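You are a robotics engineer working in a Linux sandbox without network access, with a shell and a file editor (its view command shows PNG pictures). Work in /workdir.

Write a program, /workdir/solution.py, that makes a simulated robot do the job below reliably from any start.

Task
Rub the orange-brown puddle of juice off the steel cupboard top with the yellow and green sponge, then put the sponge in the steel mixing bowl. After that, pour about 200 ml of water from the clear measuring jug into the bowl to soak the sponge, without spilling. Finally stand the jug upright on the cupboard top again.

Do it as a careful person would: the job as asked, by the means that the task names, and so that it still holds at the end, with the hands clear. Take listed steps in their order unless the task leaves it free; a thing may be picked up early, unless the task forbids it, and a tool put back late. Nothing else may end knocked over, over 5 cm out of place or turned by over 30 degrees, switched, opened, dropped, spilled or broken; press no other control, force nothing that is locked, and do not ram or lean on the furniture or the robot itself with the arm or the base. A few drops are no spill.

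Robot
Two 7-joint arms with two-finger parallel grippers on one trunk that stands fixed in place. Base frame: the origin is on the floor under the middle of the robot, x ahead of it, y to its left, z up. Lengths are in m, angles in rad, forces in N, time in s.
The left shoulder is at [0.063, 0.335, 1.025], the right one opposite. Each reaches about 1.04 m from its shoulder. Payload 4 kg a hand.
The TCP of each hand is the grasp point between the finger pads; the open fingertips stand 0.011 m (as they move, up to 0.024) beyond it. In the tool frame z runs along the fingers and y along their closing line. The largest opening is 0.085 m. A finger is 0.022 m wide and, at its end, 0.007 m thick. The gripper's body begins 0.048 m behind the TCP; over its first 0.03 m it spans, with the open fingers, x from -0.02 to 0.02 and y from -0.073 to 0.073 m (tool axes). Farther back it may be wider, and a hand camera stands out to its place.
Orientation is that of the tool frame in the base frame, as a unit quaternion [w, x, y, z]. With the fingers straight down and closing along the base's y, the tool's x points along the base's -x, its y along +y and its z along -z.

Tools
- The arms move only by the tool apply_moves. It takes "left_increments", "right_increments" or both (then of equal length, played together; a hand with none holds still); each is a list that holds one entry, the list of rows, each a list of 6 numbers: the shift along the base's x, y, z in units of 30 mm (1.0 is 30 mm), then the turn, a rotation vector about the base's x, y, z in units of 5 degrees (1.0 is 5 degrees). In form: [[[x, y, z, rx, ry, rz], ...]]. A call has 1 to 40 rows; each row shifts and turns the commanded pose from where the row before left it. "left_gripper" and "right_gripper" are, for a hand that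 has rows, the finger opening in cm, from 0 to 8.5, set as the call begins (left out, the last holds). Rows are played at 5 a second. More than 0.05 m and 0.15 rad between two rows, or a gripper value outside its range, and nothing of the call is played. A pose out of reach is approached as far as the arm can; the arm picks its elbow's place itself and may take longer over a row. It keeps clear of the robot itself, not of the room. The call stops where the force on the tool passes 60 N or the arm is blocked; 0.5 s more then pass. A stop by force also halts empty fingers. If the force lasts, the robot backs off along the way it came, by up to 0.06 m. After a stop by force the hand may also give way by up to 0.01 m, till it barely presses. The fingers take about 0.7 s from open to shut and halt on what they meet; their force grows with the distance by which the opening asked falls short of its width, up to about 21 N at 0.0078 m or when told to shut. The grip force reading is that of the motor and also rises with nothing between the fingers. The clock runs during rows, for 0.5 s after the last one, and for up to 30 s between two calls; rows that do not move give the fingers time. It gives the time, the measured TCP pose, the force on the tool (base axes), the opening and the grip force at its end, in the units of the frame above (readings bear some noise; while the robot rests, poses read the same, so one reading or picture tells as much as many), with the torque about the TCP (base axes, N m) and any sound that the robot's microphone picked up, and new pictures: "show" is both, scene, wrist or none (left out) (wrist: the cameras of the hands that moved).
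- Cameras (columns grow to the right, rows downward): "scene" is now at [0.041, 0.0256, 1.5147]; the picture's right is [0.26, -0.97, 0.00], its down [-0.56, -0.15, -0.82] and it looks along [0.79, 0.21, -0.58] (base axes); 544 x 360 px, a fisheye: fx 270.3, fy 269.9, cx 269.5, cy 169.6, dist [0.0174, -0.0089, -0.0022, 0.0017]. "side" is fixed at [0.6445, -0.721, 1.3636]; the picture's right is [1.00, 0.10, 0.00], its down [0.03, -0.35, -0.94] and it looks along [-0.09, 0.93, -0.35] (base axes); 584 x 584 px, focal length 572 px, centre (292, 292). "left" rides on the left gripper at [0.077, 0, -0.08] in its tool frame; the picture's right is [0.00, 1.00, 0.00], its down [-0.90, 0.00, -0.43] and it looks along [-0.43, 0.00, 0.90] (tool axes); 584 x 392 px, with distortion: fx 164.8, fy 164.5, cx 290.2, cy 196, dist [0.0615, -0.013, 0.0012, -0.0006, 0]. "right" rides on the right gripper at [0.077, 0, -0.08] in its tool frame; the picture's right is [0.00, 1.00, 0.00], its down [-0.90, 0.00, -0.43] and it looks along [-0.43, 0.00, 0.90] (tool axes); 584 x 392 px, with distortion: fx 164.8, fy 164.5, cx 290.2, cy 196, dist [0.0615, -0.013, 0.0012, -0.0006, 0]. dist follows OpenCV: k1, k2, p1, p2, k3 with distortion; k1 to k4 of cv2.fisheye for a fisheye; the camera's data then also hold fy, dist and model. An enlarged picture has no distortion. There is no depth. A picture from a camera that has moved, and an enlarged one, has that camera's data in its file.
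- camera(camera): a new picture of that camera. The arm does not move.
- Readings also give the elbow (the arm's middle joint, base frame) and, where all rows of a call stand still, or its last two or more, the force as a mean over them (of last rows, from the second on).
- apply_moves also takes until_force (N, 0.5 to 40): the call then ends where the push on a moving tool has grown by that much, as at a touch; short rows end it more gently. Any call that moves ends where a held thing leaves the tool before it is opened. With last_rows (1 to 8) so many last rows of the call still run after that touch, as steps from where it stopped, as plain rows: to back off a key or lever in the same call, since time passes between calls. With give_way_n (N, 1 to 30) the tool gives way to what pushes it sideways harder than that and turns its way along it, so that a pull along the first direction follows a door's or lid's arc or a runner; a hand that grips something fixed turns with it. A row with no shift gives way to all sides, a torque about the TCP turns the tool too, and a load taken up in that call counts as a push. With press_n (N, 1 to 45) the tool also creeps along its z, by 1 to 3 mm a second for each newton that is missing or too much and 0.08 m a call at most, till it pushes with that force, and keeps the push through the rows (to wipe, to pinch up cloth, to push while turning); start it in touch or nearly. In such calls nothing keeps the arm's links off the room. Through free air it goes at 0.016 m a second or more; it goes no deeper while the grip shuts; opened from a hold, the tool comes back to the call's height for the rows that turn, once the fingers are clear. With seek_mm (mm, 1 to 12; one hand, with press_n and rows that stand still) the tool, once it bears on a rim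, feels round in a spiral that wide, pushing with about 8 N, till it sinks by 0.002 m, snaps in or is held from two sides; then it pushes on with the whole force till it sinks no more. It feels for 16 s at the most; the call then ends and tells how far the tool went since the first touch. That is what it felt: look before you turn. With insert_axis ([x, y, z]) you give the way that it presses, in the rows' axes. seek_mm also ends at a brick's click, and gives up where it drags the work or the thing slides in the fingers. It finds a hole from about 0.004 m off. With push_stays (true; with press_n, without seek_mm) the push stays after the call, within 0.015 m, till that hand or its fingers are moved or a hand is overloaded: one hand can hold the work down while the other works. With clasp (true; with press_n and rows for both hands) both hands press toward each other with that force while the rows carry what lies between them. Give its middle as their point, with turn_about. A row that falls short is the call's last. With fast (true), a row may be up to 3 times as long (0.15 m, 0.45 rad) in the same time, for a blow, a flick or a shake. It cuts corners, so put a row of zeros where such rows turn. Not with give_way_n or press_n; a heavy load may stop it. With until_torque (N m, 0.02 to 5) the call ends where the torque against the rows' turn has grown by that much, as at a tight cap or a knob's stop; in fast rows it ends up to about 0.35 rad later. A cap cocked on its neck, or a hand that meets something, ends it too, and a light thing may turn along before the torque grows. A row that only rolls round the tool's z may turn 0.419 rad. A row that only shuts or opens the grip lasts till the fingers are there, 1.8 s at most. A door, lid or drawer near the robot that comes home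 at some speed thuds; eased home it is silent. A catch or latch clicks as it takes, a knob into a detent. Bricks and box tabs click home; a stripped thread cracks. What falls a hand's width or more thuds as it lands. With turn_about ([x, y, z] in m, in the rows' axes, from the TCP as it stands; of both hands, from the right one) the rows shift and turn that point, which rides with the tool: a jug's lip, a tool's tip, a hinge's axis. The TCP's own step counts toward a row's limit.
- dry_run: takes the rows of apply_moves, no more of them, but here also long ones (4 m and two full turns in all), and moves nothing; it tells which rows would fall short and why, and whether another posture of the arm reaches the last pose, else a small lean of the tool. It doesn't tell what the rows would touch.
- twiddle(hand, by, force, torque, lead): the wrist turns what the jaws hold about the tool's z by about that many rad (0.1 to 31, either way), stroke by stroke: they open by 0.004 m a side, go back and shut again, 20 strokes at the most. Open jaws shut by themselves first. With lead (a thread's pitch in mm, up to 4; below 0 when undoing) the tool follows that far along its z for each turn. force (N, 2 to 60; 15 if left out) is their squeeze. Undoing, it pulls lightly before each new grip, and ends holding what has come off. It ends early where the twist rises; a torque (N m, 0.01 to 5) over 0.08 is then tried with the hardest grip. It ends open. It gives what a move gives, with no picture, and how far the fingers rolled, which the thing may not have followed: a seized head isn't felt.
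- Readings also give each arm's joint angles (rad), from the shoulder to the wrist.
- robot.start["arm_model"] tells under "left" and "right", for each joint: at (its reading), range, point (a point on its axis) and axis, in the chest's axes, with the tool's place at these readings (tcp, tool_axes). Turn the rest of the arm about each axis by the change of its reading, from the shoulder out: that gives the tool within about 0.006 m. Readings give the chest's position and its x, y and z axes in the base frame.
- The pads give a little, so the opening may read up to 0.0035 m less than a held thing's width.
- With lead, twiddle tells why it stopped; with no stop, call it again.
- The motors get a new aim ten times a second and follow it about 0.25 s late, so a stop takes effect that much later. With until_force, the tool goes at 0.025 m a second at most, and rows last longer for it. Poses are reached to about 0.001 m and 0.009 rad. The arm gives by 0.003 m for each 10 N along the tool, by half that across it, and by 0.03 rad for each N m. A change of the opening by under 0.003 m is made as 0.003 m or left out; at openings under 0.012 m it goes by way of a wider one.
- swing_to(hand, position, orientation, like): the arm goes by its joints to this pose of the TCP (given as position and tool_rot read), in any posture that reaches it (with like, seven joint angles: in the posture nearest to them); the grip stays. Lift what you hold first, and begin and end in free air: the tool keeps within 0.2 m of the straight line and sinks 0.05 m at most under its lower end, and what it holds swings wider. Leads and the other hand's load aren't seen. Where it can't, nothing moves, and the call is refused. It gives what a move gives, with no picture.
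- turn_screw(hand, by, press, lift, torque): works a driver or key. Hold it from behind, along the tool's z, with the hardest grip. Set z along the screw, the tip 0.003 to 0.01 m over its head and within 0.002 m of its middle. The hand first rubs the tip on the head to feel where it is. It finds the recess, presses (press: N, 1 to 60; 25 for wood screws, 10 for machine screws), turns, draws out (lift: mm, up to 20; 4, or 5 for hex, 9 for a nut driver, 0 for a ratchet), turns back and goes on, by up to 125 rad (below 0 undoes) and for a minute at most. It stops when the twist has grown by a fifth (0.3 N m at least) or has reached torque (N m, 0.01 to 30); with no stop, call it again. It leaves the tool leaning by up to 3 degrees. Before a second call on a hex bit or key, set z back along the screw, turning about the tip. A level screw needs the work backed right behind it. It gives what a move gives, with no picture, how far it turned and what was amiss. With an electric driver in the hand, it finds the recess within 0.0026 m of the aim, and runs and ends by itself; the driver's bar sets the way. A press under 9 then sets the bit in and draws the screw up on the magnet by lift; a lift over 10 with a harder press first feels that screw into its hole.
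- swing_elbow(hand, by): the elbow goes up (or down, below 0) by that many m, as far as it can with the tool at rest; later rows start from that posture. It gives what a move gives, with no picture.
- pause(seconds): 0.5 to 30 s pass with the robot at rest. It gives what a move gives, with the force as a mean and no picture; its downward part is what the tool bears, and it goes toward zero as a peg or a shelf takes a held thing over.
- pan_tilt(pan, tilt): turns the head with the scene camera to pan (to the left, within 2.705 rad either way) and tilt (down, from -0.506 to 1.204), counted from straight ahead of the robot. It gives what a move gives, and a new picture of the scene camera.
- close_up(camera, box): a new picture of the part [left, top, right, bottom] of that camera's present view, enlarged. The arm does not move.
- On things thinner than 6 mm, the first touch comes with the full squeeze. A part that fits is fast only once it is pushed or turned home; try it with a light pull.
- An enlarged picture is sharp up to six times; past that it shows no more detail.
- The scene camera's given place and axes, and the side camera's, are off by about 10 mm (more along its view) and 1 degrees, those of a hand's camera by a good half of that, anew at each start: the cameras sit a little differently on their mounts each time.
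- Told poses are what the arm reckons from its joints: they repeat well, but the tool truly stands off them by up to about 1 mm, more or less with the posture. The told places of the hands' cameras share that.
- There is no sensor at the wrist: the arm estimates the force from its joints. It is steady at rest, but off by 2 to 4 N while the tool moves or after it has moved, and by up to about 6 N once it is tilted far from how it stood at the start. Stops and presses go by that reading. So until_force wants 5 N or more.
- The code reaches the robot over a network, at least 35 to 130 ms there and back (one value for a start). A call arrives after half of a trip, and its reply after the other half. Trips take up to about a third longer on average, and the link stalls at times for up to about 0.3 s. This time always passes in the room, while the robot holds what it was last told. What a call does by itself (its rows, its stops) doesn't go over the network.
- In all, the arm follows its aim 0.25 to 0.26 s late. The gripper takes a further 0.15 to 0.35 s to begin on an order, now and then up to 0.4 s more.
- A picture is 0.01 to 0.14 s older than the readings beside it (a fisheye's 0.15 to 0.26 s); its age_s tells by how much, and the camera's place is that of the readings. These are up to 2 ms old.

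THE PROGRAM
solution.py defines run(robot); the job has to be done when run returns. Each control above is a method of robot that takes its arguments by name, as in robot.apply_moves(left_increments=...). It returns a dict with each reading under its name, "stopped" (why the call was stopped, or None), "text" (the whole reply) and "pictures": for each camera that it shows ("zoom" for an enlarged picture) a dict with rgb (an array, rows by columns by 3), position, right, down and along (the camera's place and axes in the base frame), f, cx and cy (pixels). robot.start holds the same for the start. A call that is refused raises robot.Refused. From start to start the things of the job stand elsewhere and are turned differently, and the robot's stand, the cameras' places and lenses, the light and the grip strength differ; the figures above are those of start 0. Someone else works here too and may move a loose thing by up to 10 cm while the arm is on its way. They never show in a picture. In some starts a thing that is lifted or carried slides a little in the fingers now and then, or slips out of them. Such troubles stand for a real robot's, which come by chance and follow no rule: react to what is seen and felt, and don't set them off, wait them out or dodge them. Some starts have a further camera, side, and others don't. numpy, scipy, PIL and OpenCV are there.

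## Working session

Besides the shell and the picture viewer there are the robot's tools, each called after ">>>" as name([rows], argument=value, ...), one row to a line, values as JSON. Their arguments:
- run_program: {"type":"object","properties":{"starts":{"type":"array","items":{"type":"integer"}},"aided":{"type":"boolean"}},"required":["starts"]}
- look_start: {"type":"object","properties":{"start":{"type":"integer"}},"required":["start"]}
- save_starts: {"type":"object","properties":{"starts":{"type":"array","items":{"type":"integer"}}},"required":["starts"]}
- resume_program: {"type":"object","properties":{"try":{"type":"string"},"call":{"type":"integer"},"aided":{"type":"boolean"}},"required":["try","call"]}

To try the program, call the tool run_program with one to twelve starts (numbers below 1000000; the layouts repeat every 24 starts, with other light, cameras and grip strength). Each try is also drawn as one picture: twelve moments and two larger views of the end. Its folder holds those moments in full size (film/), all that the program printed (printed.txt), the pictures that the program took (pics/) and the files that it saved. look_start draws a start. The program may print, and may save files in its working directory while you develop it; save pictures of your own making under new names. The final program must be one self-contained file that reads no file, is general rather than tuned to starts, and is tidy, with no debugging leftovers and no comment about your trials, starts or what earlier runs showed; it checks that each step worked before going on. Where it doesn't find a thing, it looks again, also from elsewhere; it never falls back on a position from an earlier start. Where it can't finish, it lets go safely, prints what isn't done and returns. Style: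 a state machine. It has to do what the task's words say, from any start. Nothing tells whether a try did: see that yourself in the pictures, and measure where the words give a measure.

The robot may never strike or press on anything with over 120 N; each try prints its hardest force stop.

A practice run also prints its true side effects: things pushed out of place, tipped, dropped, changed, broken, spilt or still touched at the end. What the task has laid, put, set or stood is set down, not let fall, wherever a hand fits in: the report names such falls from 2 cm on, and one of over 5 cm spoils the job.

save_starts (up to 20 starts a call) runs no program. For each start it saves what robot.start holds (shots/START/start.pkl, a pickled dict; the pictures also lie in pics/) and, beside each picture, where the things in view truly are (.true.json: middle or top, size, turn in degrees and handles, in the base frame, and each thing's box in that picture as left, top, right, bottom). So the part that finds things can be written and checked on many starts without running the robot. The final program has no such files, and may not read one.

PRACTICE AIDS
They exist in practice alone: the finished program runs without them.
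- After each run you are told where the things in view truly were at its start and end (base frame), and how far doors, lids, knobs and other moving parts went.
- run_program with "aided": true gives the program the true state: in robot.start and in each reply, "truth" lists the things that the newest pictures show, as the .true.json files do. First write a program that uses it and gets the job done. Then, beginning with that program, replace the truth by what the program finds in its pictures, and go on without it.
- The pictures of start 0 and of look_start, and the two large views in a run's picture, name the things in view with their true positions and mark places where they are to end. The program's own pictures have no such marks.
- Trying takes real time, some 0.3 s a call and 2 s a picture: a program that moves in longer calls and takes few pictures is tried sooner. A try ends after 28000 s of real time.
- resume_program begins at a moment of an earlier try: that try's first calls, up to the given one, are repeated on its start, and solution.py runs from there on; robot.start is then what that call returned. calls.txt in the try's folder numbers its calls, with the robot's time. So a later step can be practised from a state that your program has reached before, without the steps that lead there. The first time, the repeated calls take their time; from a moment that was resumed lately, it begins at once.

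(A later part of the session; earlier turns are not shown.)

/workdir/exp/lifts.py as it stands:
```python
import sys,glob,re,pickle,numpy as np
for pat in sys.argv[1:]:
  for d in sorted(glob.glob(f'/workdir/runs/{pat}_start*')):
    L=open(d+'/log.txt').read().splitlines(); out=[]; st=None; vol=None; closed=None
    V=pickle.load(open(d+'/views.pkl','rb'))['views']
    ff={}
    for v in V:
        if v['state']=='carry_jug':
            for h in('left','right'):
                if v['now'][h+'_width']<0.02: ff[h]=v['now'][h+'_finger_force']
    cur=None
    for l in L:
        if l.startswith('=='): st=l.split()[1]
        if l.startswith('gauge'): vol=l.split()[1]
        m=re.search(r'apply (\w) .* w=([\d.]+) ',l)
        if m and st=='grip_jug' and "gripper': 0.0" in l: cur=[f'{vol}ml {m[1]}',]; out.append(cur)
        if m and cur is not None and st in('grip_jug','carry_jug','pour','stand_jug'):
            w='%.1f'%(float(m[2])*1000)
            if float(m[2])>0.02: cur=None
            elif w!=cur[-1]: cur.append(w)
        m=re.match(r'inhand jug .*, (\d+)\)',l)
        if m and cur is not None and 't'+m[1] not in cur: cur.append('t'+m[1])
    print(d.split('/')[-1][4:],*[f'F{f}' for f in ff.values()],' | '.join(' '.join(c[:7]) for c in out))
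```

>>> run_program(starts=[49,58,60,61,62,63,64,66,67,68,69,70], aided=true)

```text
start 49: the program ran to its end; ended at 581 s after 229 calls; force stops 0; side effects: none; picture: runs/042_start49/film.png
truly, at the start (base frame, m): sponge middle [0.7, -0.267, 0.916]; bowl top [0.643, 0.258, 0.904], turned -84.0 degrees; measuring jug middle [0.941, 0.119, 0.972], turned 154.0 degrees; steel mixing bowl middle [0.643, 0.258, 0.962], turned -84.0 degrees; steel cupboard top top [0.742, -0.05, 0.9], turned -90.0 degrees
truly, at the end (base frame, m): sponge middle [0.646, 0.257, 0.92]; measuring jug middle [0.83, 0.089, 0.972], turned -107.0 degrees; steel mixing bowl middle [0.643, 0.258, 0.962], turned -84.0 degrees; steel cupboard top top [0.742, -0.05, 0.9], turned -90.0 degrees
truly, parts that move: spray bottle trigger turns from 0 (shut) to 20 (open) degrees: -0 at the start, -0 to -0 on the way, -0 at the end; left steel cupboard sliding door slides from 0 (shut) to 640 (open) mm: 0 at the start, 0 to 0 on the way, 0 at the end
wipe: the sponge is no longer in the hand
fetch_rim: no way to reach the jug
Poured about 213 ml.

start 58: the program ran to its end; ended at 434 s after 169 calls; force stops 0; side effects: none; picture: runs/042_start58/film.png
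truly, at the start (base frame, m): sponge middle [0.547, -0.25, 0.916]; measuring jug middle [0.719, -0.135, 0.972], turned -62.0 degrees; steel mixing bowl middle [0.619, 0.409, 0.962], turned 98.0 degrees; steel cupboard top top [0.742, 0.0, 0.9], turned -90.0 degrees
truly, at the end (base frame, m): sponge middle [0.633, 0.412, 0.923]; measuring jug middle [0.71, -0.134, 0.972], turned -94.0 degrees; steel mixing bowl middle [0.619, 0.409, 0.962], turned 98.0 degrees; steel cupboard top top [0.742, 0.0, 0.9], turned -90.0 degrees
truly, parts that move: right steel cupboard sliding door slides from 0 (shut) to 640 (open) mm: 0 at the start, 0 to 0 on the way, 0 at the end; left steel cupboard sliding door slides from 0 (shut) to 640 (open) mm: 0 at the start, 0 to 0 on the way, 0 at the end
lay_sponge: the sponge is no longer in the hand
Poured about 193 ml.

start 60: the program ran to its end; ended at 507 s after 203 calls; force stops 0; side effects: none; picture: runs/042_start60/film.png
truly, at the start (base frame, m): sponge middle [0.56, -0.3, 0.916]; measuring jug middle [0.941, -0.079, 0.972], turned -50.0 degrees; steel mixing bowl middle [0.705, 0.345, 0.962], turned -178.0 degrees; steel cupboard top top [0.792, 0.0, 0.9], turned -90.0 degrees
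truly, at the end (base frame, m): sponge middle [0.717, 0.346, 0.923]; bowl top [0.705, 0.345, 0.904], turned -178.0 degrees; measuring jug middle [0.835, -0.069, 0.972], turned -49.0 degrees; steel mixing bowl middle [0.705, 0.345, 0.962], turned -178.0 degrees; steel cupboard top top [0.792, 0.0, 0.9], turned -90.0 degrees
truly, parts that move: right steel cupboard sliding door slides from 0 (shut) to 640 (open) mm: 0 at the start, 0 to 0 on the way, 0 at the end; left steel cupboard sliding door slides from 0 (shut) to 640 (open) mm: 0 at the start, 0 to 0 on the way, 0 at the end
wipe: the sponge is no longer in the hand
Poured about 212 ml.

start 61: the program ran to its end; ended at 467 s after 191 calls; force stops 0; side effects: none; picture: runs/042_start61/film.png
truly, at the start (base frame, m): sponge middle [0.664, -0.197, 0.916]; bowl top [0.628, 0.191, 0.904], turned 34.0 degrees; measuring jug middle [0.928, -0.262, 0.972], turned -166.0 degrees; steel mixing bowl middle [0.628, 0.191, 0.962], turned 34.0 degrees; steel cupboard top top [0.792, -0.05, 0.9], turned -90.0 degrees
truly, at the end (base frame, m): sponge middle [0.639, 0.202, 0.924]; bowl top [0.628, 0.191, 0.904], turned 34.0 degrees; measuring jug middle [0.822, -0.256, 0.972], turned -128.0 degrees; steel mixing bowl middle [0.628, 0.191, 0.962], turned 34.0 degrees; steel cupboard top top [0.792, -0.05, 0.9], turned -90.0 degrees
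truly, parts that move: left steel cupboard sliding door slides from 0 (shut) to 640 (open) mm: 0 at the start, 0 to 0 on the way, 0 at the end; spray bottle trigger turns from 0 (shut) to 20 (open) degrees: -0 at the start, -0 to -0 on the way, -0 at the end
stow_sponge: the sponge is no longer in the hand
grip_jug: no way to take the jug's handle
Poured about 199 ml.

start 62: the program ran to its end; ended at 369 s after 152 calls; force stops 0; side effects: none; picture: runs/042_start62/film.png
truly, at the start (base frame, m): sponge middle [0.804, -0.231, 0.916]; bowl top [0.587, 0.351, 0.904], turned -74.0 degrees; measuring jug middle [0.961, -0.034, 0.972], turned -101.0 degrees; steel mixing bowl middle [0.587, 0.351, 0.962], turned -74.0 degrees; steel cupboard top top [0.742, 0.0, 0.9], turned -90.0 degrees
truly, at the end (base frame, m): sponge middle [0.598, 0.352, 0.922]; bowl top [0.587, 0.351, 0.904], turned -74.0 degrees; measuring jug middle [0.872, -0.058, 0.972], turned -95.0 degrees; steel mixing bowl middle [0.587, 0.351, 0.962], turned -74.0 degrees; steel cupboard top top [0.742, 0.0, 0.9], turned -90.0 degrees
truly, parts that move: left steel cupboard sliding door slides from 0 (shut) to 640 (open) mm: 0 at the start, 0 to 0 on the way, 0 at the end
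check_top: the sponge is no longer in the hand
Poured about 196 ml.

start 63: the program ran to its end; ended at 448 s after 170 calls; force stops 0; side effects: none; picture: runs/042_start63/film.png
truly, at the start (base frame, m): sponge middle [0.528, -0.303, 0.916]; bowl top [0.591, 0.274, 0.904], turned 170.0 degrees; measuring jug middle [0.898, -0.091, 0.972], turned 121.0 degrees; steel mixing bowl middle [0.591, 0.274, 0.962], turned 170.0 degrees; steel cupboard top top [0.742, -0.05, 0.9], turned -90.0 degrees
truly, at the end (base frame, m): sponge middle [0.605, 0.274, 0.923]; bowl top [0.591, 0.274, 0.904], turned 170.0 degrees; measuring jug middle [0.87, -0.104, 0.972], turned 123.0 degrees; steel mixing bowl middle [0.591, 0.274, 0.962], turned 170.0 degrees; steel cupboard top top [0.742, -0.05, 0.9], turned -90.0 degrees
truly, parts that move: right steel cupboard sliding door slides from 0 (shut) to 640 (open) mm: 0 at the start, 0 to 0 on the way, 0 at the end; left steel cupboard sliding door slides from 0 (shut) to 640 (open) mm: 0 at the start, 0 to 0 on the way, 0 at the end
check_top: the sponge is no longer in the hand
Poured about 205 ml.

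start 64: the program ran to its end; ended at 535 s after 211 calls; force stops 0; side effects: none; picture: runs/042_start64/film.png
truly, at the start (base frame, m): sponge middle [0.465, -0.592, 0.916]; measuring jug middle [0.626, -0.8, 0.972], turned 139.0 degrees; steel mixing bowl middle [0.709, -0.213, 0.962], turned 167.0 degrees; steel cupboard top top [0.525, -0.595, 0.9], turned -135.0 degrees
truly, at the end (base frame, m): sponge middle [0.713, -0.212, 0.92]; measuring jug middle [0.558, -0.705, 0.972], turned 102.0 degrees; steel mixing bowl middle [0.709, -0.213, 0.962], turned 167.0 degrees; steel cupboard top top [0.525, -0.595, 0.9], turned -135.0 degrees
truly, parts that move: left steel cupboard sliding door slides from 0 (shut) to 640 (open) mm: 0 at the start, 0 to 0 on the way, 0 at the end; spray bottle trigger turns from 0 (shut) to 20 (open) degrees: -0 at the start, -0 to -0 on the way, -0 at the end
check_top: the sponge is no longer in the hand
grip_jug: no way to take the jug's handle
Poured about 233 ml.

start 66: the program ran to its end; ended at 444 s after 170 calls; force stops 0; side effects: none; picture: runs/042_start66/film.png
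truly, at the start (base frame, m): sponge middle [0.713, -0.111, 0.916]; bowl top [0.574, 0.16, 0.904], turned 147.0 degrees; measuring jug middle [0.923, -0.102, 0.972], turned -180.0 degrees; steel mixing bowl middle [0.574, 0.16, 0.962], turned 147.0 degrees; steel cupboard top top [0.742, -0.1, 0.9], turned -90.0 degrees
truly, at the end (base frame, m): sponge middle [0.583, 0.168, 0.922]; bowl top [0.574, 0.16, 0.904], turned 147.0 degrees; measuring jug middle [0.865, -0.104, 0.972], turned 135.0 degrees; steel mixing bowl middle [0.574, 0.16, 0.962], turned 147.0 degrees; steel cupboard top top [0.742, -0.1, 0.9], turned -90.0 degrees
truly, parts that move: left steel cupboard sliding door slides from 0 (shut) to 640 (open) mm: 0 at the start, 0 to 0 on the way, 0 at the end
grip_jug: the jug is not before the hand
Poured about 196 ml.

start 67: the program ran to its end; ended at 522 s after 194 calls; force stops 0; side effects: none; picture: runs/042_start67/film.png
truly, at the start (base frame, m): sponge middle [0.613, -0.355, 0.916]; bowl top [0.632, 0.343, 0.904], turned -77.0 degrees; measuring jug middle [0.763, -0.049, 0.972], turned 5.0 degrees; steel mixing bowl middle [0.632, 0.343, 0.962], turned -77.0 degrees; steel cupboard top top [0.792, -0.05, 0.9], turned -90.0 degrees
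truly, at the end (base frame, m): sponge middle [0.635, 0.346, 0.92]; measuring jug middle [0.671, -0.179, 0.972], turned 29.0 degrees; steel mixing bowl middle [0.632, 0.343, 0.962], turned -77.0 degrees; steel cupboard top top [0.792, -0.05, 0.9], turned -90.0 degrees
truly, parts that move: right steel cupboard sliding door slides from 0 (shut) to 640 (open) mm: 0 at the start, 0 to 0 on the way, 0 at the end; left steel cupboard sliding door slides from 0 (shut) to 640 (open) mm: 0 at the start, 0 to 0 on the way, 0 at the end
wipe: the sponge is no longer in the hand
turn_jug: no way to take the jug's rim
Poured about 186 ml.

start 68: the program ran to its end; ended at 537 s after 214 calls; force stops 0; side effects: none; picture: runs/042_start68/film.png
truly, at the start (base frame, m): sponge middle [0.655, 0.041, 0.916]; measuring jug middle [0.86, 0.035, 0.972], turned 165.0 degrees; steel mixing bowl middle [0.68, 0.298, 0.962], turned -95.0 degrees; steel cupboard top top [0.742, 0.0, 0.9], turned -90.0 degrees
truly, at the end (base frame, m): sponge middle [0.693, 0.3, 0.922]; measuring jug middle [0.75, 0.079, 0.972], turned 157.0 degrees; steel mixing bowl middle [0.68, 0.298, 0.962], turned -95.0 degrees; steel cupboard top top [0.742, 0.0, 0.9], turned -90.0 degrees
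check_top: the sponge is no longer in the hand
Poured about 214 ml.

start 69: the program ran to its end; ended at 442 s after 176 calls; force stops 0; side effects: none; picture: runs/042_start69/film.png
truly, at the start (base frame, m): sponge middle [0.745, -0.241, 0.916]; bowl top [0.576, 0.202, 0.904], turned -122.0 degrees; measuring jug middle [0.93, -0.078, 0.972], turned -44.0 degrees; steel mixing bowl middle [0.576, 0.202, 0.962], turned -122.0 degrees; steel cupboard top top [0.742, -0.05, 0.9], turned -90.0 degrees
truly, at the end (base frame, m): sponge middle [0.585, 0.211, 0.923]; bowl top [0.576, 0.202, 0.904], turned -122.0 degrees; measuring jug middle [0.797, -0.108, 0.972], turned -49.0 degrees; steel mixing bowl middle [0.576, 0.202, 0.962], turned -122.0 degrees; steel cupboard top top [0.742, -0.05, 0.9], turned -90.0 degrees
truly, parts that move: left steel cupboard sliding door slides from 0 (shut) to 640 (open) mm: 0 at the start, 0 to 0 on the way, 0 at the end; spray bottle trigger turns from 0 (shut) to 20 (open) degrees: -0 at the start, -0 to -0 on the way, -0 at the end
check_top: the sponge is no longer in the hand
grip_jug: no way to take the jug's handle
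Poured about 200 ml.

start 70: the program ran to its end; ended at 365 s after 141 calls; force stops 0; side effects: none; picture: runs/042_start70/film.png
truly, at the start (base frame, m): sponge middle [0.698, 0.014, 0.916]; bowl top [0.586, 0.311, 0.904], turned 18.0 degrees; measuring jug middle [0.872, -0.065, 0.972], turned 56.0 degrees; steel mixing bowl middle [0.586, 0.311, 0.962], turned 18.0 degrees; steel cupboard top top [0.742, -0.05, 0.9], turned -90.0 degrees
truly, at the end (base frame, m): sponge middle [0.584, 0.307, 0.92]; bowl top [0.586, 0.311, 0.904], turned 18.0 degrees; measuring jug middle [0.801, -0.046, 0.972], turned 52.0 degrees; steel mixing bowl middle [0.586, 0.311, 0.962], turned 18.0 degrees; steel cupboard top top [0.742, -0.05, 0.9], turned -90.0 degrees
truly, parts that move: left steel cupboard sliding door slides from 0 (shut) to 640 (open) mm: 0 at the start, 0 to 0 on the way, 0 at the end
wipe: the sponge is no longer in the hand
Poured about 191 ml.
```

```bash
cd /workdir && ls && wc -l src/* && grep 'CHAOS\|^gauge\|^pour' runs/042_start64/log.txt | cut -c1-200 | head -40
```

```text
_all.py
brief.py
build.py
data.py
dev.py
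exp
lib.py
mont.py
moved.py
pics
runs
shots
solution.py
src
src_033
start0
summ.py
v
  235 src/a_geometry.py
  223 src/b_vision.py
  142 src/b_vision2.py
  233 src/c_planning.py
  319 src/c_routes.py
  182 src/d_driver.py
   88 src/e_eyes.py
  417 src/f_states.py
 1839 total
CHAOS ('jug', False) [-52.1  59.3   0. ] 5
CHAOS ('bowl', False) [ -0.5 -56.9   0. ] 17
CHAOS drop in check_top
CHAOS ('jug', True) [-62.6  60.    0. ] 18
CHAOS ('bowl', True) [-36.7 -81.2   0. ] 10
gauge 580 ml wfit 0.77
gauge 580 ml wfit 0.69
gauge 574 ml wfit 0.77
pour 574.009 574.009 135.0 0.0 54.174
gauge 428 ml wfit 0.76
gauge 429 ml wfit 0.76
pour 574.009 429.124 196.0 -0.242 56.256
gauge 412 ml wfit 0.74
pour 574.009 412.208 196.0 1.194 57.692
gauge 341 ml wfit 0.69
```

```bash
cd /workdir && python exp/lifts.py 042 2>&1 | cut -c1-200 | head -40; python brief.py 042 2>&1 | cut -c1-220 | head -60
```

```text
start49 F23.3 617ml l 10.5 11.1 9.9 t20 9.9 17.7 | 533ml l 11.1 9.9 t23 9.9 18.3 | 445ml l 11.1 t22 10.8 9.9 18.3
start58 F21.0 608ml l 10.2 10.9 t23 10.9 10.2 10.9 | 492ml l 10.2 10.9 t22 10.2 17.6 17.9
start60 F22.9 598ml r 10.9 10.0 t23 10.0 18.4 | 443ml r 10.4 t22 10.4 18.0 | 413ml r 10.9 11.2 t22 10.9 10.0 10.4 | 414ml r 10.4 10.0 t23 9.5 10.0 17.7
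start61 F30.1 533ml r 10.5 10.7 t23 10.5 18.0 | 402ml r 10.7 t22 10.7 10.5 10.7 18.0 | 372ml r 10.7 t22 10.5 10.7 10.5 18.0
start62 F37.1 552ml r 10.5 9.9 t21 9.9 18.3 | 443ml r 10.5 t22 10.5 9.9 17.7
start63 F40.9 477ml r 9.9 t20 9.9 18.4 | 406ml r 10.5 9.9 t21 9.9 18.4 | 313ml r 9.9 t21 9.9 18.4
start64 F40.6 574ml r 10.8 10.4 9.6 t23 9.6 18.0 | 429ml r 10.4 t21 10.4 9.6 18.0 | 412ml r 10.4 9.6 t23 9.6 18.0
start66 F24.3 556ml r 10.4 t21 10.4 9.9 10.4 17.7 | 474ml r 10.4 t22 10.4 9.9 10.4 17.7 | 392ml r 10.4 t22 10.4 18.0
start67 F27.9 509ml l 10.7 10.5 t22 10.1 18.5 | 383ml l 10.5 10.1 t22 10.1 17.6
start68 F24.9 453ml r 10.4 t22 10.4 10.8 10.4 18.0 | 354ml r 10.8 10.4 t22 10.4 10.8 10.4 | 321ml r 10.8 10.4 t22 10.4 10.8 10.4 | 274ml r 10.8 10.4 t22 10.4 10.8 10.4
start69 F43.3 433ml r 9.6 10.0 t23 10.0 18.5 | 296ml r 9.6 t22 9.6 18.1
start70 F41.4 516ml l 10.4 10.1 t22 10.1 18.4 | 396ml l 10.1 t22 10.1 18.4
042_start49 S fs g g g W REC S fs g g W c st lay S fs g g st S fj fr fj fr REC S fj fr TURN S fj fr TURN S fj G G cj P sj G G cj P sj G cj P sj G S fin
     gauge 597 617 534 533 445 404 | tilt 52.56>52.64 54.57>54.71 55.77>55.91 | left [] 1.0
     ! wipe: the sponge is no longer in the hand x1
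     ! fetch_rim: no way to reach the jug x1
     sponge in hand [-12   0  42] [ 0  0 18] [-3  0 17]
042_start58 S fs g g W lay REC S fs g g W c st S fj fr TURN TURN S fj G G cj P sj G cj P sj G S fin
     gauge 602 608 492 415 | tilt 52.91>52.96 55.96>56.11 | left [] 1.0
     ! lay_sponge: the sponge is no longer in the hand x1
     sponge in hand [-18   1  40] [-6 -1 20]
042_start60 S fs g g W REC S fs g g W c st S fj fr TURN S fj G G cj P sj G cj P sj G cj P sj G G cj P sj G S fin
     gauge 598 598 443 413 415 414 386 | tilt 53.27>53.47 55.01>55.25 55.83>55.52 56.13>55.96 | left [] 1.0
     ! wipe: the sponge is no longer in the hand x1
     sponge in hand [-20  -2  38] [-4 -1 14]
042_start61 S fs g g g W c st REC S fs g g st S fj G REC S fj fr TURN S fj G G cj P sj G cj P sj G cj P sj G S fin
     gauge 528 521 533 402 372 335 | tilt 55.71>55.73 58.27>58.47 59.85>59.87 | left [] 1.0
     ! stow_sponge: the sponge is no longer in the hand x1
     ! grip_jug: no way to take the jug's handle x1
     sponge in hand [-2 -1 20] [-3  0 18]
042_start62 S fs g g W c REC S fs g g W c st S fj G G cj P sj G G cj P sj G S fin
     gauge 549 552 441 443 357 | tilt 54.99>55.03 58.37>58.32 | left [] 1.0
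     ! check_top: the sponge is no longer in the hand x1
     sponge in hand [ 0  1 18] [-6 -1 19]
042_start63 S fs g g W c REC S fs g g W c st S fj G G cj P sj G cj P sj G cj P sj G S fin
     gauge 488 477 406 313 271 | tilt 57.93>57.78 60.28>60.19 61.56>61.56 | left [] 1.0
     ! check_top: the sponge is no longer in the hand x1
     sponge in hand [ 0  0 17] [-4  0 18]
042_start64 S fs g g W c REC S fs g g W c st S fj G REC S fj fr TURN TURN TURN TURN S fj G G cj P sj G G cj P sj G cj P sj G S fin
     gauge 580 580 574 428 429 412 341 | tilt 54.17>54.30 56.25>56.38 57.69>57.82 | left [] 1.0
     ! check_top: the sponge is no longer in the hand x1
     ! grip_jug: no way to take the jug's handle x1
     sponge in hand [ 2  0 16]
042_start66 S fs g g W c st S fj G REC S fj fr TURN S fj G G cj P sj G G cj P sj G cj P sj G S fin
     gauge 574 556 473 474 392 360 | tilt 54.83>54.82 56.78>56.50 57.72>58.10 | left [] 1.0
     ! grip_jug: the jug is not before the hand x1
     sponge in hand [-6  0 15]
042_start67 S fs g g g W REC S fs g g W c st lay S fs g g st S fj fr TURN REC S fj fr TURN S fj G G cj P sj G cj P sj G S fin
     gauge 504 509 383 322 | tilt 56.66>56.33 59.13>58.84 | left [] 1.0
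     ! wipe: the sponge is no longer in the hand x1
     ! turn_jug: no way to take the jug's rim x1
     sponge in hand [17  8 40] [ 4  0 18] [ 1  0 16]
042_start68 S fs g g W c REC S fs g g W c st S fj fr TURN TURN S fj G G cj P sj G cj P sj G cj P sj G cj P sj G S fin
     gauge 457 453 354 321 274 240 | tilt 58.88>59.08 60.52>60.47 63.18>63.07 63.97>64.24 | left [] 1.0
     ! check_top: the sponge is no longer in the hand x1
     sponge in hand [-3  1 18] [-5  0 17]
042_start69 S fs g g W c REC S fs g g W c st S fj G REC S fj fr TURN S fj G G cj P sj G cj P sj G S fin
     gauge 434 429 433 296 233 | tilt 59.71>59.67 62.25>62.35 | left [] 1.0
     ! check_top: the sponge is no longer in the hand x1
     ! grip_jug: no way to take the jug's handle x1
     sponge in hand [-3 -1 18]
042_start70 S fs g g W REC S fs g g W c st S fj G G cj cj P sj G cj P sj G S fin
     gauge 515 516 396 325 | tilt 56.38>56.25 59.25>59.12 | left [] 1.0
     ! wipe: the sponge is no longer in the hand x1
     MOVED carry_jug measuring jug [0.57  0.534 1.146] [ -55. -106.    0.]
     sponge in hand [-10  -1  41] [-1  0 17]
```

```bash
cd /workdir && cat src/f_states.py
```

```text
# ------------------------------------------------------------------ the state machine

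STEPS = ("wipe the juice up", "put the sponge in the bowl", "pour the water", "stand the jug on the top")
WIPED, STOWED, POURED, STOOD = STEPS
HELD_WIDTH = {"sponge": (0.002, 0.05), "jug": (0.005, 0.018), "rim": (0.001, 0.012)}
FIRM_WIDTH = {"sponge": (0.014, 0.05), "jug": (0.008, 0.0125)}     # else it has slid in the fingers
STEADY = dict(step=0.018, spin=0.055)       # the pace with water in the hand
RUB_FORCE = 8.0
POUR_STAGES_ML, POUR_TOLERANCE_ML = (135.0, 196.0, POUR_ML), 14.0
MOST_VISITS, MOST_WIPES, MOST_SNAGS, MOST_GRIPS = 30, 4, 3, 6


class Job:
    """What is known and done so far. Each state is a method that returns the next state."""

    def __init__(self, robot):
        self.world = World()
        self.body = Body(robot, self.world)
        self.planner = Planner(self.body.arms, self.world)
        self.eyes = Eyes(self.body, self.planner)
        self.done, self.visits, self.giving_up = set(), collections.Counter(), False
        self.hand, self.opening = HANDS[0], OPEN        # the hand at work, and how wide it lets go
        self.held, self.hold = None, None               # what it holds, and how
        self.taken_at = None        # the tool's pose where it took that
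        self.snags = 0              # setbacks since then
        self.grips = collections.Counter()              # how often each thing was taken
        self.view = None            # the head's picture from the last survey
        self.puddle = None          # where the juice was at first
        self.juice = None           # what is still to be wiped
        self.sponge = None
        self.jug_home = None        # where the jug is to be stood
        self.jug_goals = None       # poses to which it may be turned
        self.full = None            # what it held before the first pour
        self.volume = None          # what it held when it was last read
        self.azimuth = None         # the way in which it pours
        self.last_tilt = None       # how far it was tilted in the last pour, if that ran to its end
        self.just_poured = False    # whether there was a pour since it was last read

    def enter(self, state):
        """Runs one state and returns the next, or None at the end."""
        NOTE('state', state.__name__, self)
        self.visits[state] += 1
        if self.visits[state] > MOST_VISITS:
            return None if self.giving_up else self.give_up
        try:
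            return state()
        except Setback as setback:
            print(f"{state.__name__}: {setback}")
            return self.give_up if isinstance(setback, Missing) and not self.giving_up else self.recover

    # ---- what the states have in common

    def joints(self):
        return self.body.joints(self.hand)

    def pose(self):
        return self.body.pose(self.hand)

    def move(self, *poses, **options):
        self.body.move(self.hand, poses, **options)

    def holds(self, thing):
        least, most = HELD_WIDTH[thing]
        return least < self.body.width(self.hand) < most

    def has_slid(self):
        """Whether the held thing sits so badly that it is to be set down and taken anew, while that may still help."""
        least, most = FIRM_WIDTH[self.held]
        return not least < self.body.width(self.hand) < most and self.grips[self.held] < MOST_GRIPS

    def check_held(self):
        if not self.holds(self.held):
            raise Setback(f"the {self.held} is no longer in the hand")

    def check_firm(self):
        self.check_held()
        if self.has_slid():
            raise Setback(f"the {self.held} has slid in the fingers")

    def go_for(self, plan, opening):
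        """Brings the plan's hand to where it first looks at the thing."""
        self.hand, self.opening = plan.hand, opening
        self.body.take_up(plan)
        self.body.grip(self.hand, opening)

    def reach_in(self, plan, close_look=True):
        """Puts the fingers around the thing if they are in line with it; else brings them in line for another look."""
        high, near, grasp = plan.poses[:3]
        last_look = near if close_look else high
        if self.pose().is_near(last_look, 0.012, 8 * DEG):
            self.move(near, rest=1, within=0.003)
            self.move(grasp, step=0.005, until_force=12, within=0.004)
            return True
        on_the_way = any(self.pose().is_near(pose, 0.04, 20 * DEG) for pose in (high, near))
        self.move(last_look if on_the_way else high, rest=1)
        return False

    def close_on(self, thing):
        self.taken_at, self.snags = self.pose(), 0
        self.grips[thing] += 1
        self.body.grip(self.hand, SHUT)
        if not self.holds(thing):
            raise Setback(f"the fingers missed the {thing}")

    def set_down(self, pose, opening):
        """Lowers the load till it touches, about at that pose of the tool, and lets go."""
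        self.move(pose.shifted(UP * 0.025), **STEADY)
        self.check_held()
        for _ in range(2):
            if not self.body.feel_down(self.hand, pose.shifted(-UP * 0.006), 6) or self.pose().p[2] < pose.p[2] + 0.005:
                break
        self.body.grip(self.hand, opening)
        self.held = None

    def poured(self):
        return 0.0 if self.full is None else self.full - self.volume

    def bowl_was_moved(self):
        thought, self.world.bowl = self.world.bowl, self.eyes.bowl_again(self.hand)
        return level_distance(thought, self.world.bowl) > 0.025

    def withdraw(self):
        """Takes the empty hand out from among the things."""
        here = self.pose()
        if here.p[2] < TOP_Z + 0.19:
            plan = best_plan(self.planner.withdraw(self.hand, self.joints(), self.opening))
            free, high = plan.poses if plan else (here.back(0.07), here.back(0.07).shifted(UP * 0.12))
            self.move(free, step=0.012)
            self.move(high)

    # ---- getting to know the place

    def begin(self):
        for hand in HANDS:
            self.eyes.calibrate_hand(hand, self.body.now["pictures"][hand])
        return self.look_around

    def look_around(self):
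        for hand in HANDS:
            self.body.park(hand)
            if self.body.camera_fix[hand] is None:
                self.eyes.calibrate_hand(hand, self.body.picture(hand))
        self.view, self.world.top = self.eyes.top()
        self.world.posts = find_posts(self.view, self.world.top)
        self.juice = self.eyes.search("juice", find_puddle, self.view)
        return self.measure_puddle

    def measure_puddle(self):
        self.eyes.calibrate_head(self.juice.mean(0))
        self.puddle = self.juice = self.eyes.search("juice", find_puddle, self.body.look_at(self.juice.mean(0)))
        NOTE('puddle', self.puddle.mean(0), len(self.puddle))
        return self.survey

    def survey(self):
        """With both hands empty and out of the way, sees where everything stands."""
        world, view = self.world, self.eyes.head_view()
        world.top = find_top(view) or world.top
        world.posts, world.bare, self.view = find_posts(view, world.top), find_bare(view, world.top), view
        NOTE('top', world.top)
        world.jug = self.eyes.search("jug", self.eyes.find_jug, view).upright
        if POURED in self.done:
            self.done.add(STOOD)
            return self.finish
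        world.bowl = self.eyes.search("bowl", find_bowl, view)
        if self.juice is None and STOWED not in self.done and sponge_in_bowl(view, world.top, world.bowl):
            self.done.add(STOWED)
        return self.fetch_jug if STOWED in self.done else self.fetch_sponge

    def go_on(self):
        """Picks the next state by what the hand holds."""
        if self.held == "jug":
            return self.stand_jug
        if self.held == "sponge":
            if self.giving_up or self.has_slid():
                return self.lay_sponge
            return self.stow_sponge if self.juice is None else self.wipe
        if self.giving_up:
            return self.finish
        return self.look_around if self.puddle is None else self.survey

    # ---- the sponge

    def fetch_sponge(self):
        sponge = self.eyes.search("sponge", find_sponge, self.view)
        plans = [plan for hand in HANDS for plan in self.planner.fetch_sponge(hand, sponge, self.juice)]
        self.go_for(needed(plans, "reach the sponge"), OPEN)
        return self.grip_sponge

    def grip_sponge(self):
        self.sponge = find_sponge(self.body.look(self.hand), self.world.top)
        if self.sponge is None:
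            raise Setback("the sponge is not before the hand")
        plan = needed(self.planner.fetch_sponge(self.hand, self.sponge, self.juice, self.joints()), "take the sponge")
        if not self.reach_in(plan):
            return self.grip_sponge
        self.close_on("sponge")
        self.held, self.hold = "sponge", plan.hold
        self.move(plan.poses[3], step=0.015, rest=2)
        self.check_held()
        return self.go_on

    def wipe(self):
        self.eyes.glance_around()
        plan = best_plan(self.planner.wipe(self.hand, self.joints(), self.hold, self.sponge.size[0], self.juice))
        if plan is None:
            return self.lay_sponge
        self.move(*plan.poses[:2])
        self.check_firm()
        self.move(plan.strokes[0].shifted(UP * 0.005), step=0.02, within=0.015)
        self.body.rub(self.hand, plan.strokes, RUB_FORCE)
        self.move(plan.poses[-1], step=0.02, within=0.015)
        return self.check_top

    def check_top(self):
        self.check_held()
        middle = self.puddle.mean(0)
        plan = best_plan(self.planner.uncover(self.hand, self.joints(), self.hold, middle))
        if plan is not None:
            self.move(*plan.poses)
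        view = self.body.enlarge(self.body.look_at(middle), middle + circle(0.12, 0, 12))
        left = [patch for patch in find_juice(view, self.world.top, 0.06) if level_distance(patch.mean(0), middle) < 0.1]
        NOTE('left', [len(patch) for patch in left], view.sees(view.project(self.puddle)).mean())
        if sum(map(len, left)) > 8:
            self.juice = np.vstack(left)
        elif view.sees(view.project(self.puddle)).mean() > 0.9:
            self.done.add(WIPED)
        if WIPED in self.done or self.visits[self.check_top] >= MOST_WIPES:
            self.juice = None
            self.world.bare = np.vstack([self.world.bare, self.puddle[::len(self.puddle) // 6]])
        self.check_held()
        return self.go_on

    def stow_sponge(self):
        plan = best_plan(self.planner.stow(self.hand, self.joints(), self.hold))
        if plan is None or (plan.cost > RELAY_COST and not self.visits[self.lay_sponge]):
            return self.lay_sponge
        self.move(*plan.poses[:2], rest=1)
        self.check_held()
        if self.bowl_was_moved():
            return self.go_on
        plan = needed(self.planner.stow(self.hand, self.joints(), self.hold), "put the sponge in the bowl")
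        self.move(plan.poses[1])
        self.set_down(plan.poses[2], OPEN)
        self.move(plan.poses[4], step=0.025, rest=1)
        if sponge_in_bowl(self.body.look(self.hand), self.world.top, self.world.bowl):
            self.done.add(STOWED)
        return self.go_on

    def lay_sponge(self):
        """Lays the sponge on the top, to be taken anew by the hand that suits best."""
        plan = needed(self.planner.relay(self.hand, self.joints(), self.hold, self.sponge.size), "lay the sponge down")
        self.move(*plan.poses[:2])
        self.set_down(plan.poses[2], OPEN)
        self.move(plan.poses[4])
        return self.go_on

    # ---- the jug

    def see_jug(self):
        jug = self.eyes.find_jug(self.body.look(self.hand), self.world.top, self.world.jug)
        if jug is None:
            raise Setback("the jug is not before the hand")
        self.world.jug = jug.upright
        return jug

    def fetch_jug(self):
        plan = best_plan([plan for hand in HANDS for plan in self.planner.take_handle(hand, self.world.jug)])
        if plan is None or (plan.cost > AWKWARD and not self.visits[self.fetch_rim]):
            return self.fetch_rim
        self.go_for(plan, AT_HANDLE)
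        return self.grip_jug

    def fetch_rim(self):
        self.jug_goals = self.planner.handy_poses(self.world.jug)
        plans = [plan for hand in HANDS for plan in self.planner.shift_jug(hand, self.world.jug, self.jug_goals)]
        if not plans and self.visits[self.fetch_rim] == 1:
            return self.fetch_jug
        self.go_for(needed(plans, "reach the jug"), AT_RIM)
        return self.turn_jug

    def turn_jug(self):
        """Draws the jug nearer by its rim and turns it, so that its handle can be taken."""
        jug = self.see_jug().upright
        plan = needed(self.planner.shift_jug(self.hand, jug, self.jug_goals, self.joints()), "take the jug's rim")
        if not self.reach_in(plan, close_look=False):
            return self.turn_jug
        self.close_on("rim")
        self.move(*[pose.shifted(UP * 0.003) for pose in plan.poses[2:-2]], plan.poses[-3], step=0.007, spin=0.05)
        self.body.grip(self.hand, AT_RIM)
        self.world.jug = plan.goal
        self.move(*plan.poses[-2:], step=0.02)
        return self.go_on

    def grip_jug(self):
        """Reads the water in the standing jug and, while more is to be poured, takes it by its handle."""
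        jug = self.see_jug()
        if jug.water_fit < CLEAR_FIT:
            raise Setback("the jug's water is not to be seen")
        self.volume, self.just_poured = water_volume(jug.level), False
        NOTE('gauge', self.volume, jug.water_fit)
        if self.poured() > POUR_ML - POUR_TOLERANCE_ML:
            self.done.add(POURED)
            self.withdraw()
            return self.go_on
        self.planner.slant = np.clip(brim_tilt(self.volume) - 20 * DEG, 0, SLANT)
        plan = needed(self.planner.take_handle(self.hand, jug.upright, self.joints()), "take the jug's handle")
        if not self.reach_in(plan):
            return self.grip_jug
        self.body.grip(self.hand, SNUG)
        self.move(plan.poses[3], step=0.004, within=0.004)
        self.close_on("jug")
        self.held, self.hold = "jug", plan.hold
        self.jug_home = jug.upright.shifted(plan.pull)
        self.move(*plan.poses[4:6], step=0.01, spin=0.045)
        return self.carry_jug

    def carry_jug(self):
        self.check_firm()
        plan = needed(self.planner.pour(self.hand, self.joints(), self.hold), "pour with this grip")
        self.azimuth = plan.azimuth
        self.move(*plan.poses[:2], **STEADY)
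        self.check_firm()
        return self.carry_jug if self.bowl_was_moved() else self.pour

    def pour(self):
        """Tilts the jug till it holds no more than is to stay in it, and brings it back.

        The first pour stays well short. What it leaves tells how the tilt has to be corrected.
        """
        def tilt():
            return (self.pose() * self.hold.inverse()).tilt

        def tilt_to(end, **options):
            tilts = np.linspace(tilt(), end, int(abs(end - tilt()) / (3 * DEG)) + 2)
            self.move(*[self.planner.pouring(self.hold, self.azimuth, angle) for angle in tilts], **options)

        late = 0.0 if self.last_tilt is None else max(self.last_tilt - brim_tilt(self.volume), -6 * DEG)
        self.full, self.last_tilt, self.just_poured = self.full or self.volume, None, True
        wanted = next(ml for ml in POUR_STAGES_ML if ml > self.poured() + 30 or ml == POUR_ML)
        peak = brim_tilt(self.full - wanted) + late
        NOTE('pour', self.full, self.volume, wanted, late / DEG, peak / DEG)
        try:
            tilt_to(brim_tilt(self.volume) + late - 5 * DEG, **STEADY)
            self.check_firm()
            tilt_to(peak - 1.2 * DEG, spin=0.015, rest=5)
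            tilt_to(peak, spin=0.008, rest=18)
            self.last_tilt = tilt()
            NOTE('peak', self)
        finally:
            tilt_to(self.planner.slant, **STEADY)
        return self.stand_jug

    def stand_jug(self):
        self.check_held()
        plan = needed(self.planner.stand_jug(self.hand, self.joints(), self.hold, self.jug_home), "stand the jug down")
        self.move(*plan.poses[:2], **STEADY)
        self.set_down(plan.poses[2], SNUG)
        self.world.jug = plan.goal
        self.move(*[pose.shifted(-UP * 0.003) for pose in plan.poses[2:4]], step=0.005)     # lets a leaning jug settle
        self.move(plan.poses[4], step=0.012, opening=AT_HANDLE, rest=3)
        if self.just_poured and not self.giving_up:
            return self.grip_jug
        self.withdraw()
        return self.go_on

    # ---- setbacks and the end

    def recover(self):
        """Keeps what is still held; else frees the hand. From now on other routes get their chance."""
        self.planner.whim += 0.3
        self.snags += 1
        if not (self.held and self.holds(self.held)):
            self.held = None
            self.body.grip(self.hand, self.opening)
            self.withdraw()
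        self.body.raise_elbow(self.hand)
        return self.put_back if self.held and self.snags > MOST_SNAGS else self.go_on

    def put_back(self):
        """The last resort: sets what is held down where it was taken."""
        arm = self.body.arms[self.hand]
        self.move(*[arm.in_reach(raised(pose, self.hold, OVER_ALL)) for pose in (self.pose(), self.taken_at)], **STEADY)
        self.set_down(self.taken_at, self.opening)
        self.move(self.pose().level_back(0.05), step=0.005)
        self.withdraw()
        return self.go_on

    def give_up(self):
        self.giving_up = True
        self.visits.clear()
        return self.recover

    def finish(self):
        for hand in HANDS:
            self.body.park(hand)
        return None


def needed(plans, purpose):
    """The best of the plans; there has to be one."""
    if not plans:
        raise Setback(f"no way to {purpose}")
    return best_plan(plans)


def run(robot):
    job = Job(robot)
    state = job.begin
    while state is not None:
        state = job.enter(state)
    if POURED in job.done:
        print(f"Poured about {job.poured():.0f} ml.")
    for step in STEPS:
        if step not in job.done:
            print("Not done:", step)
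```

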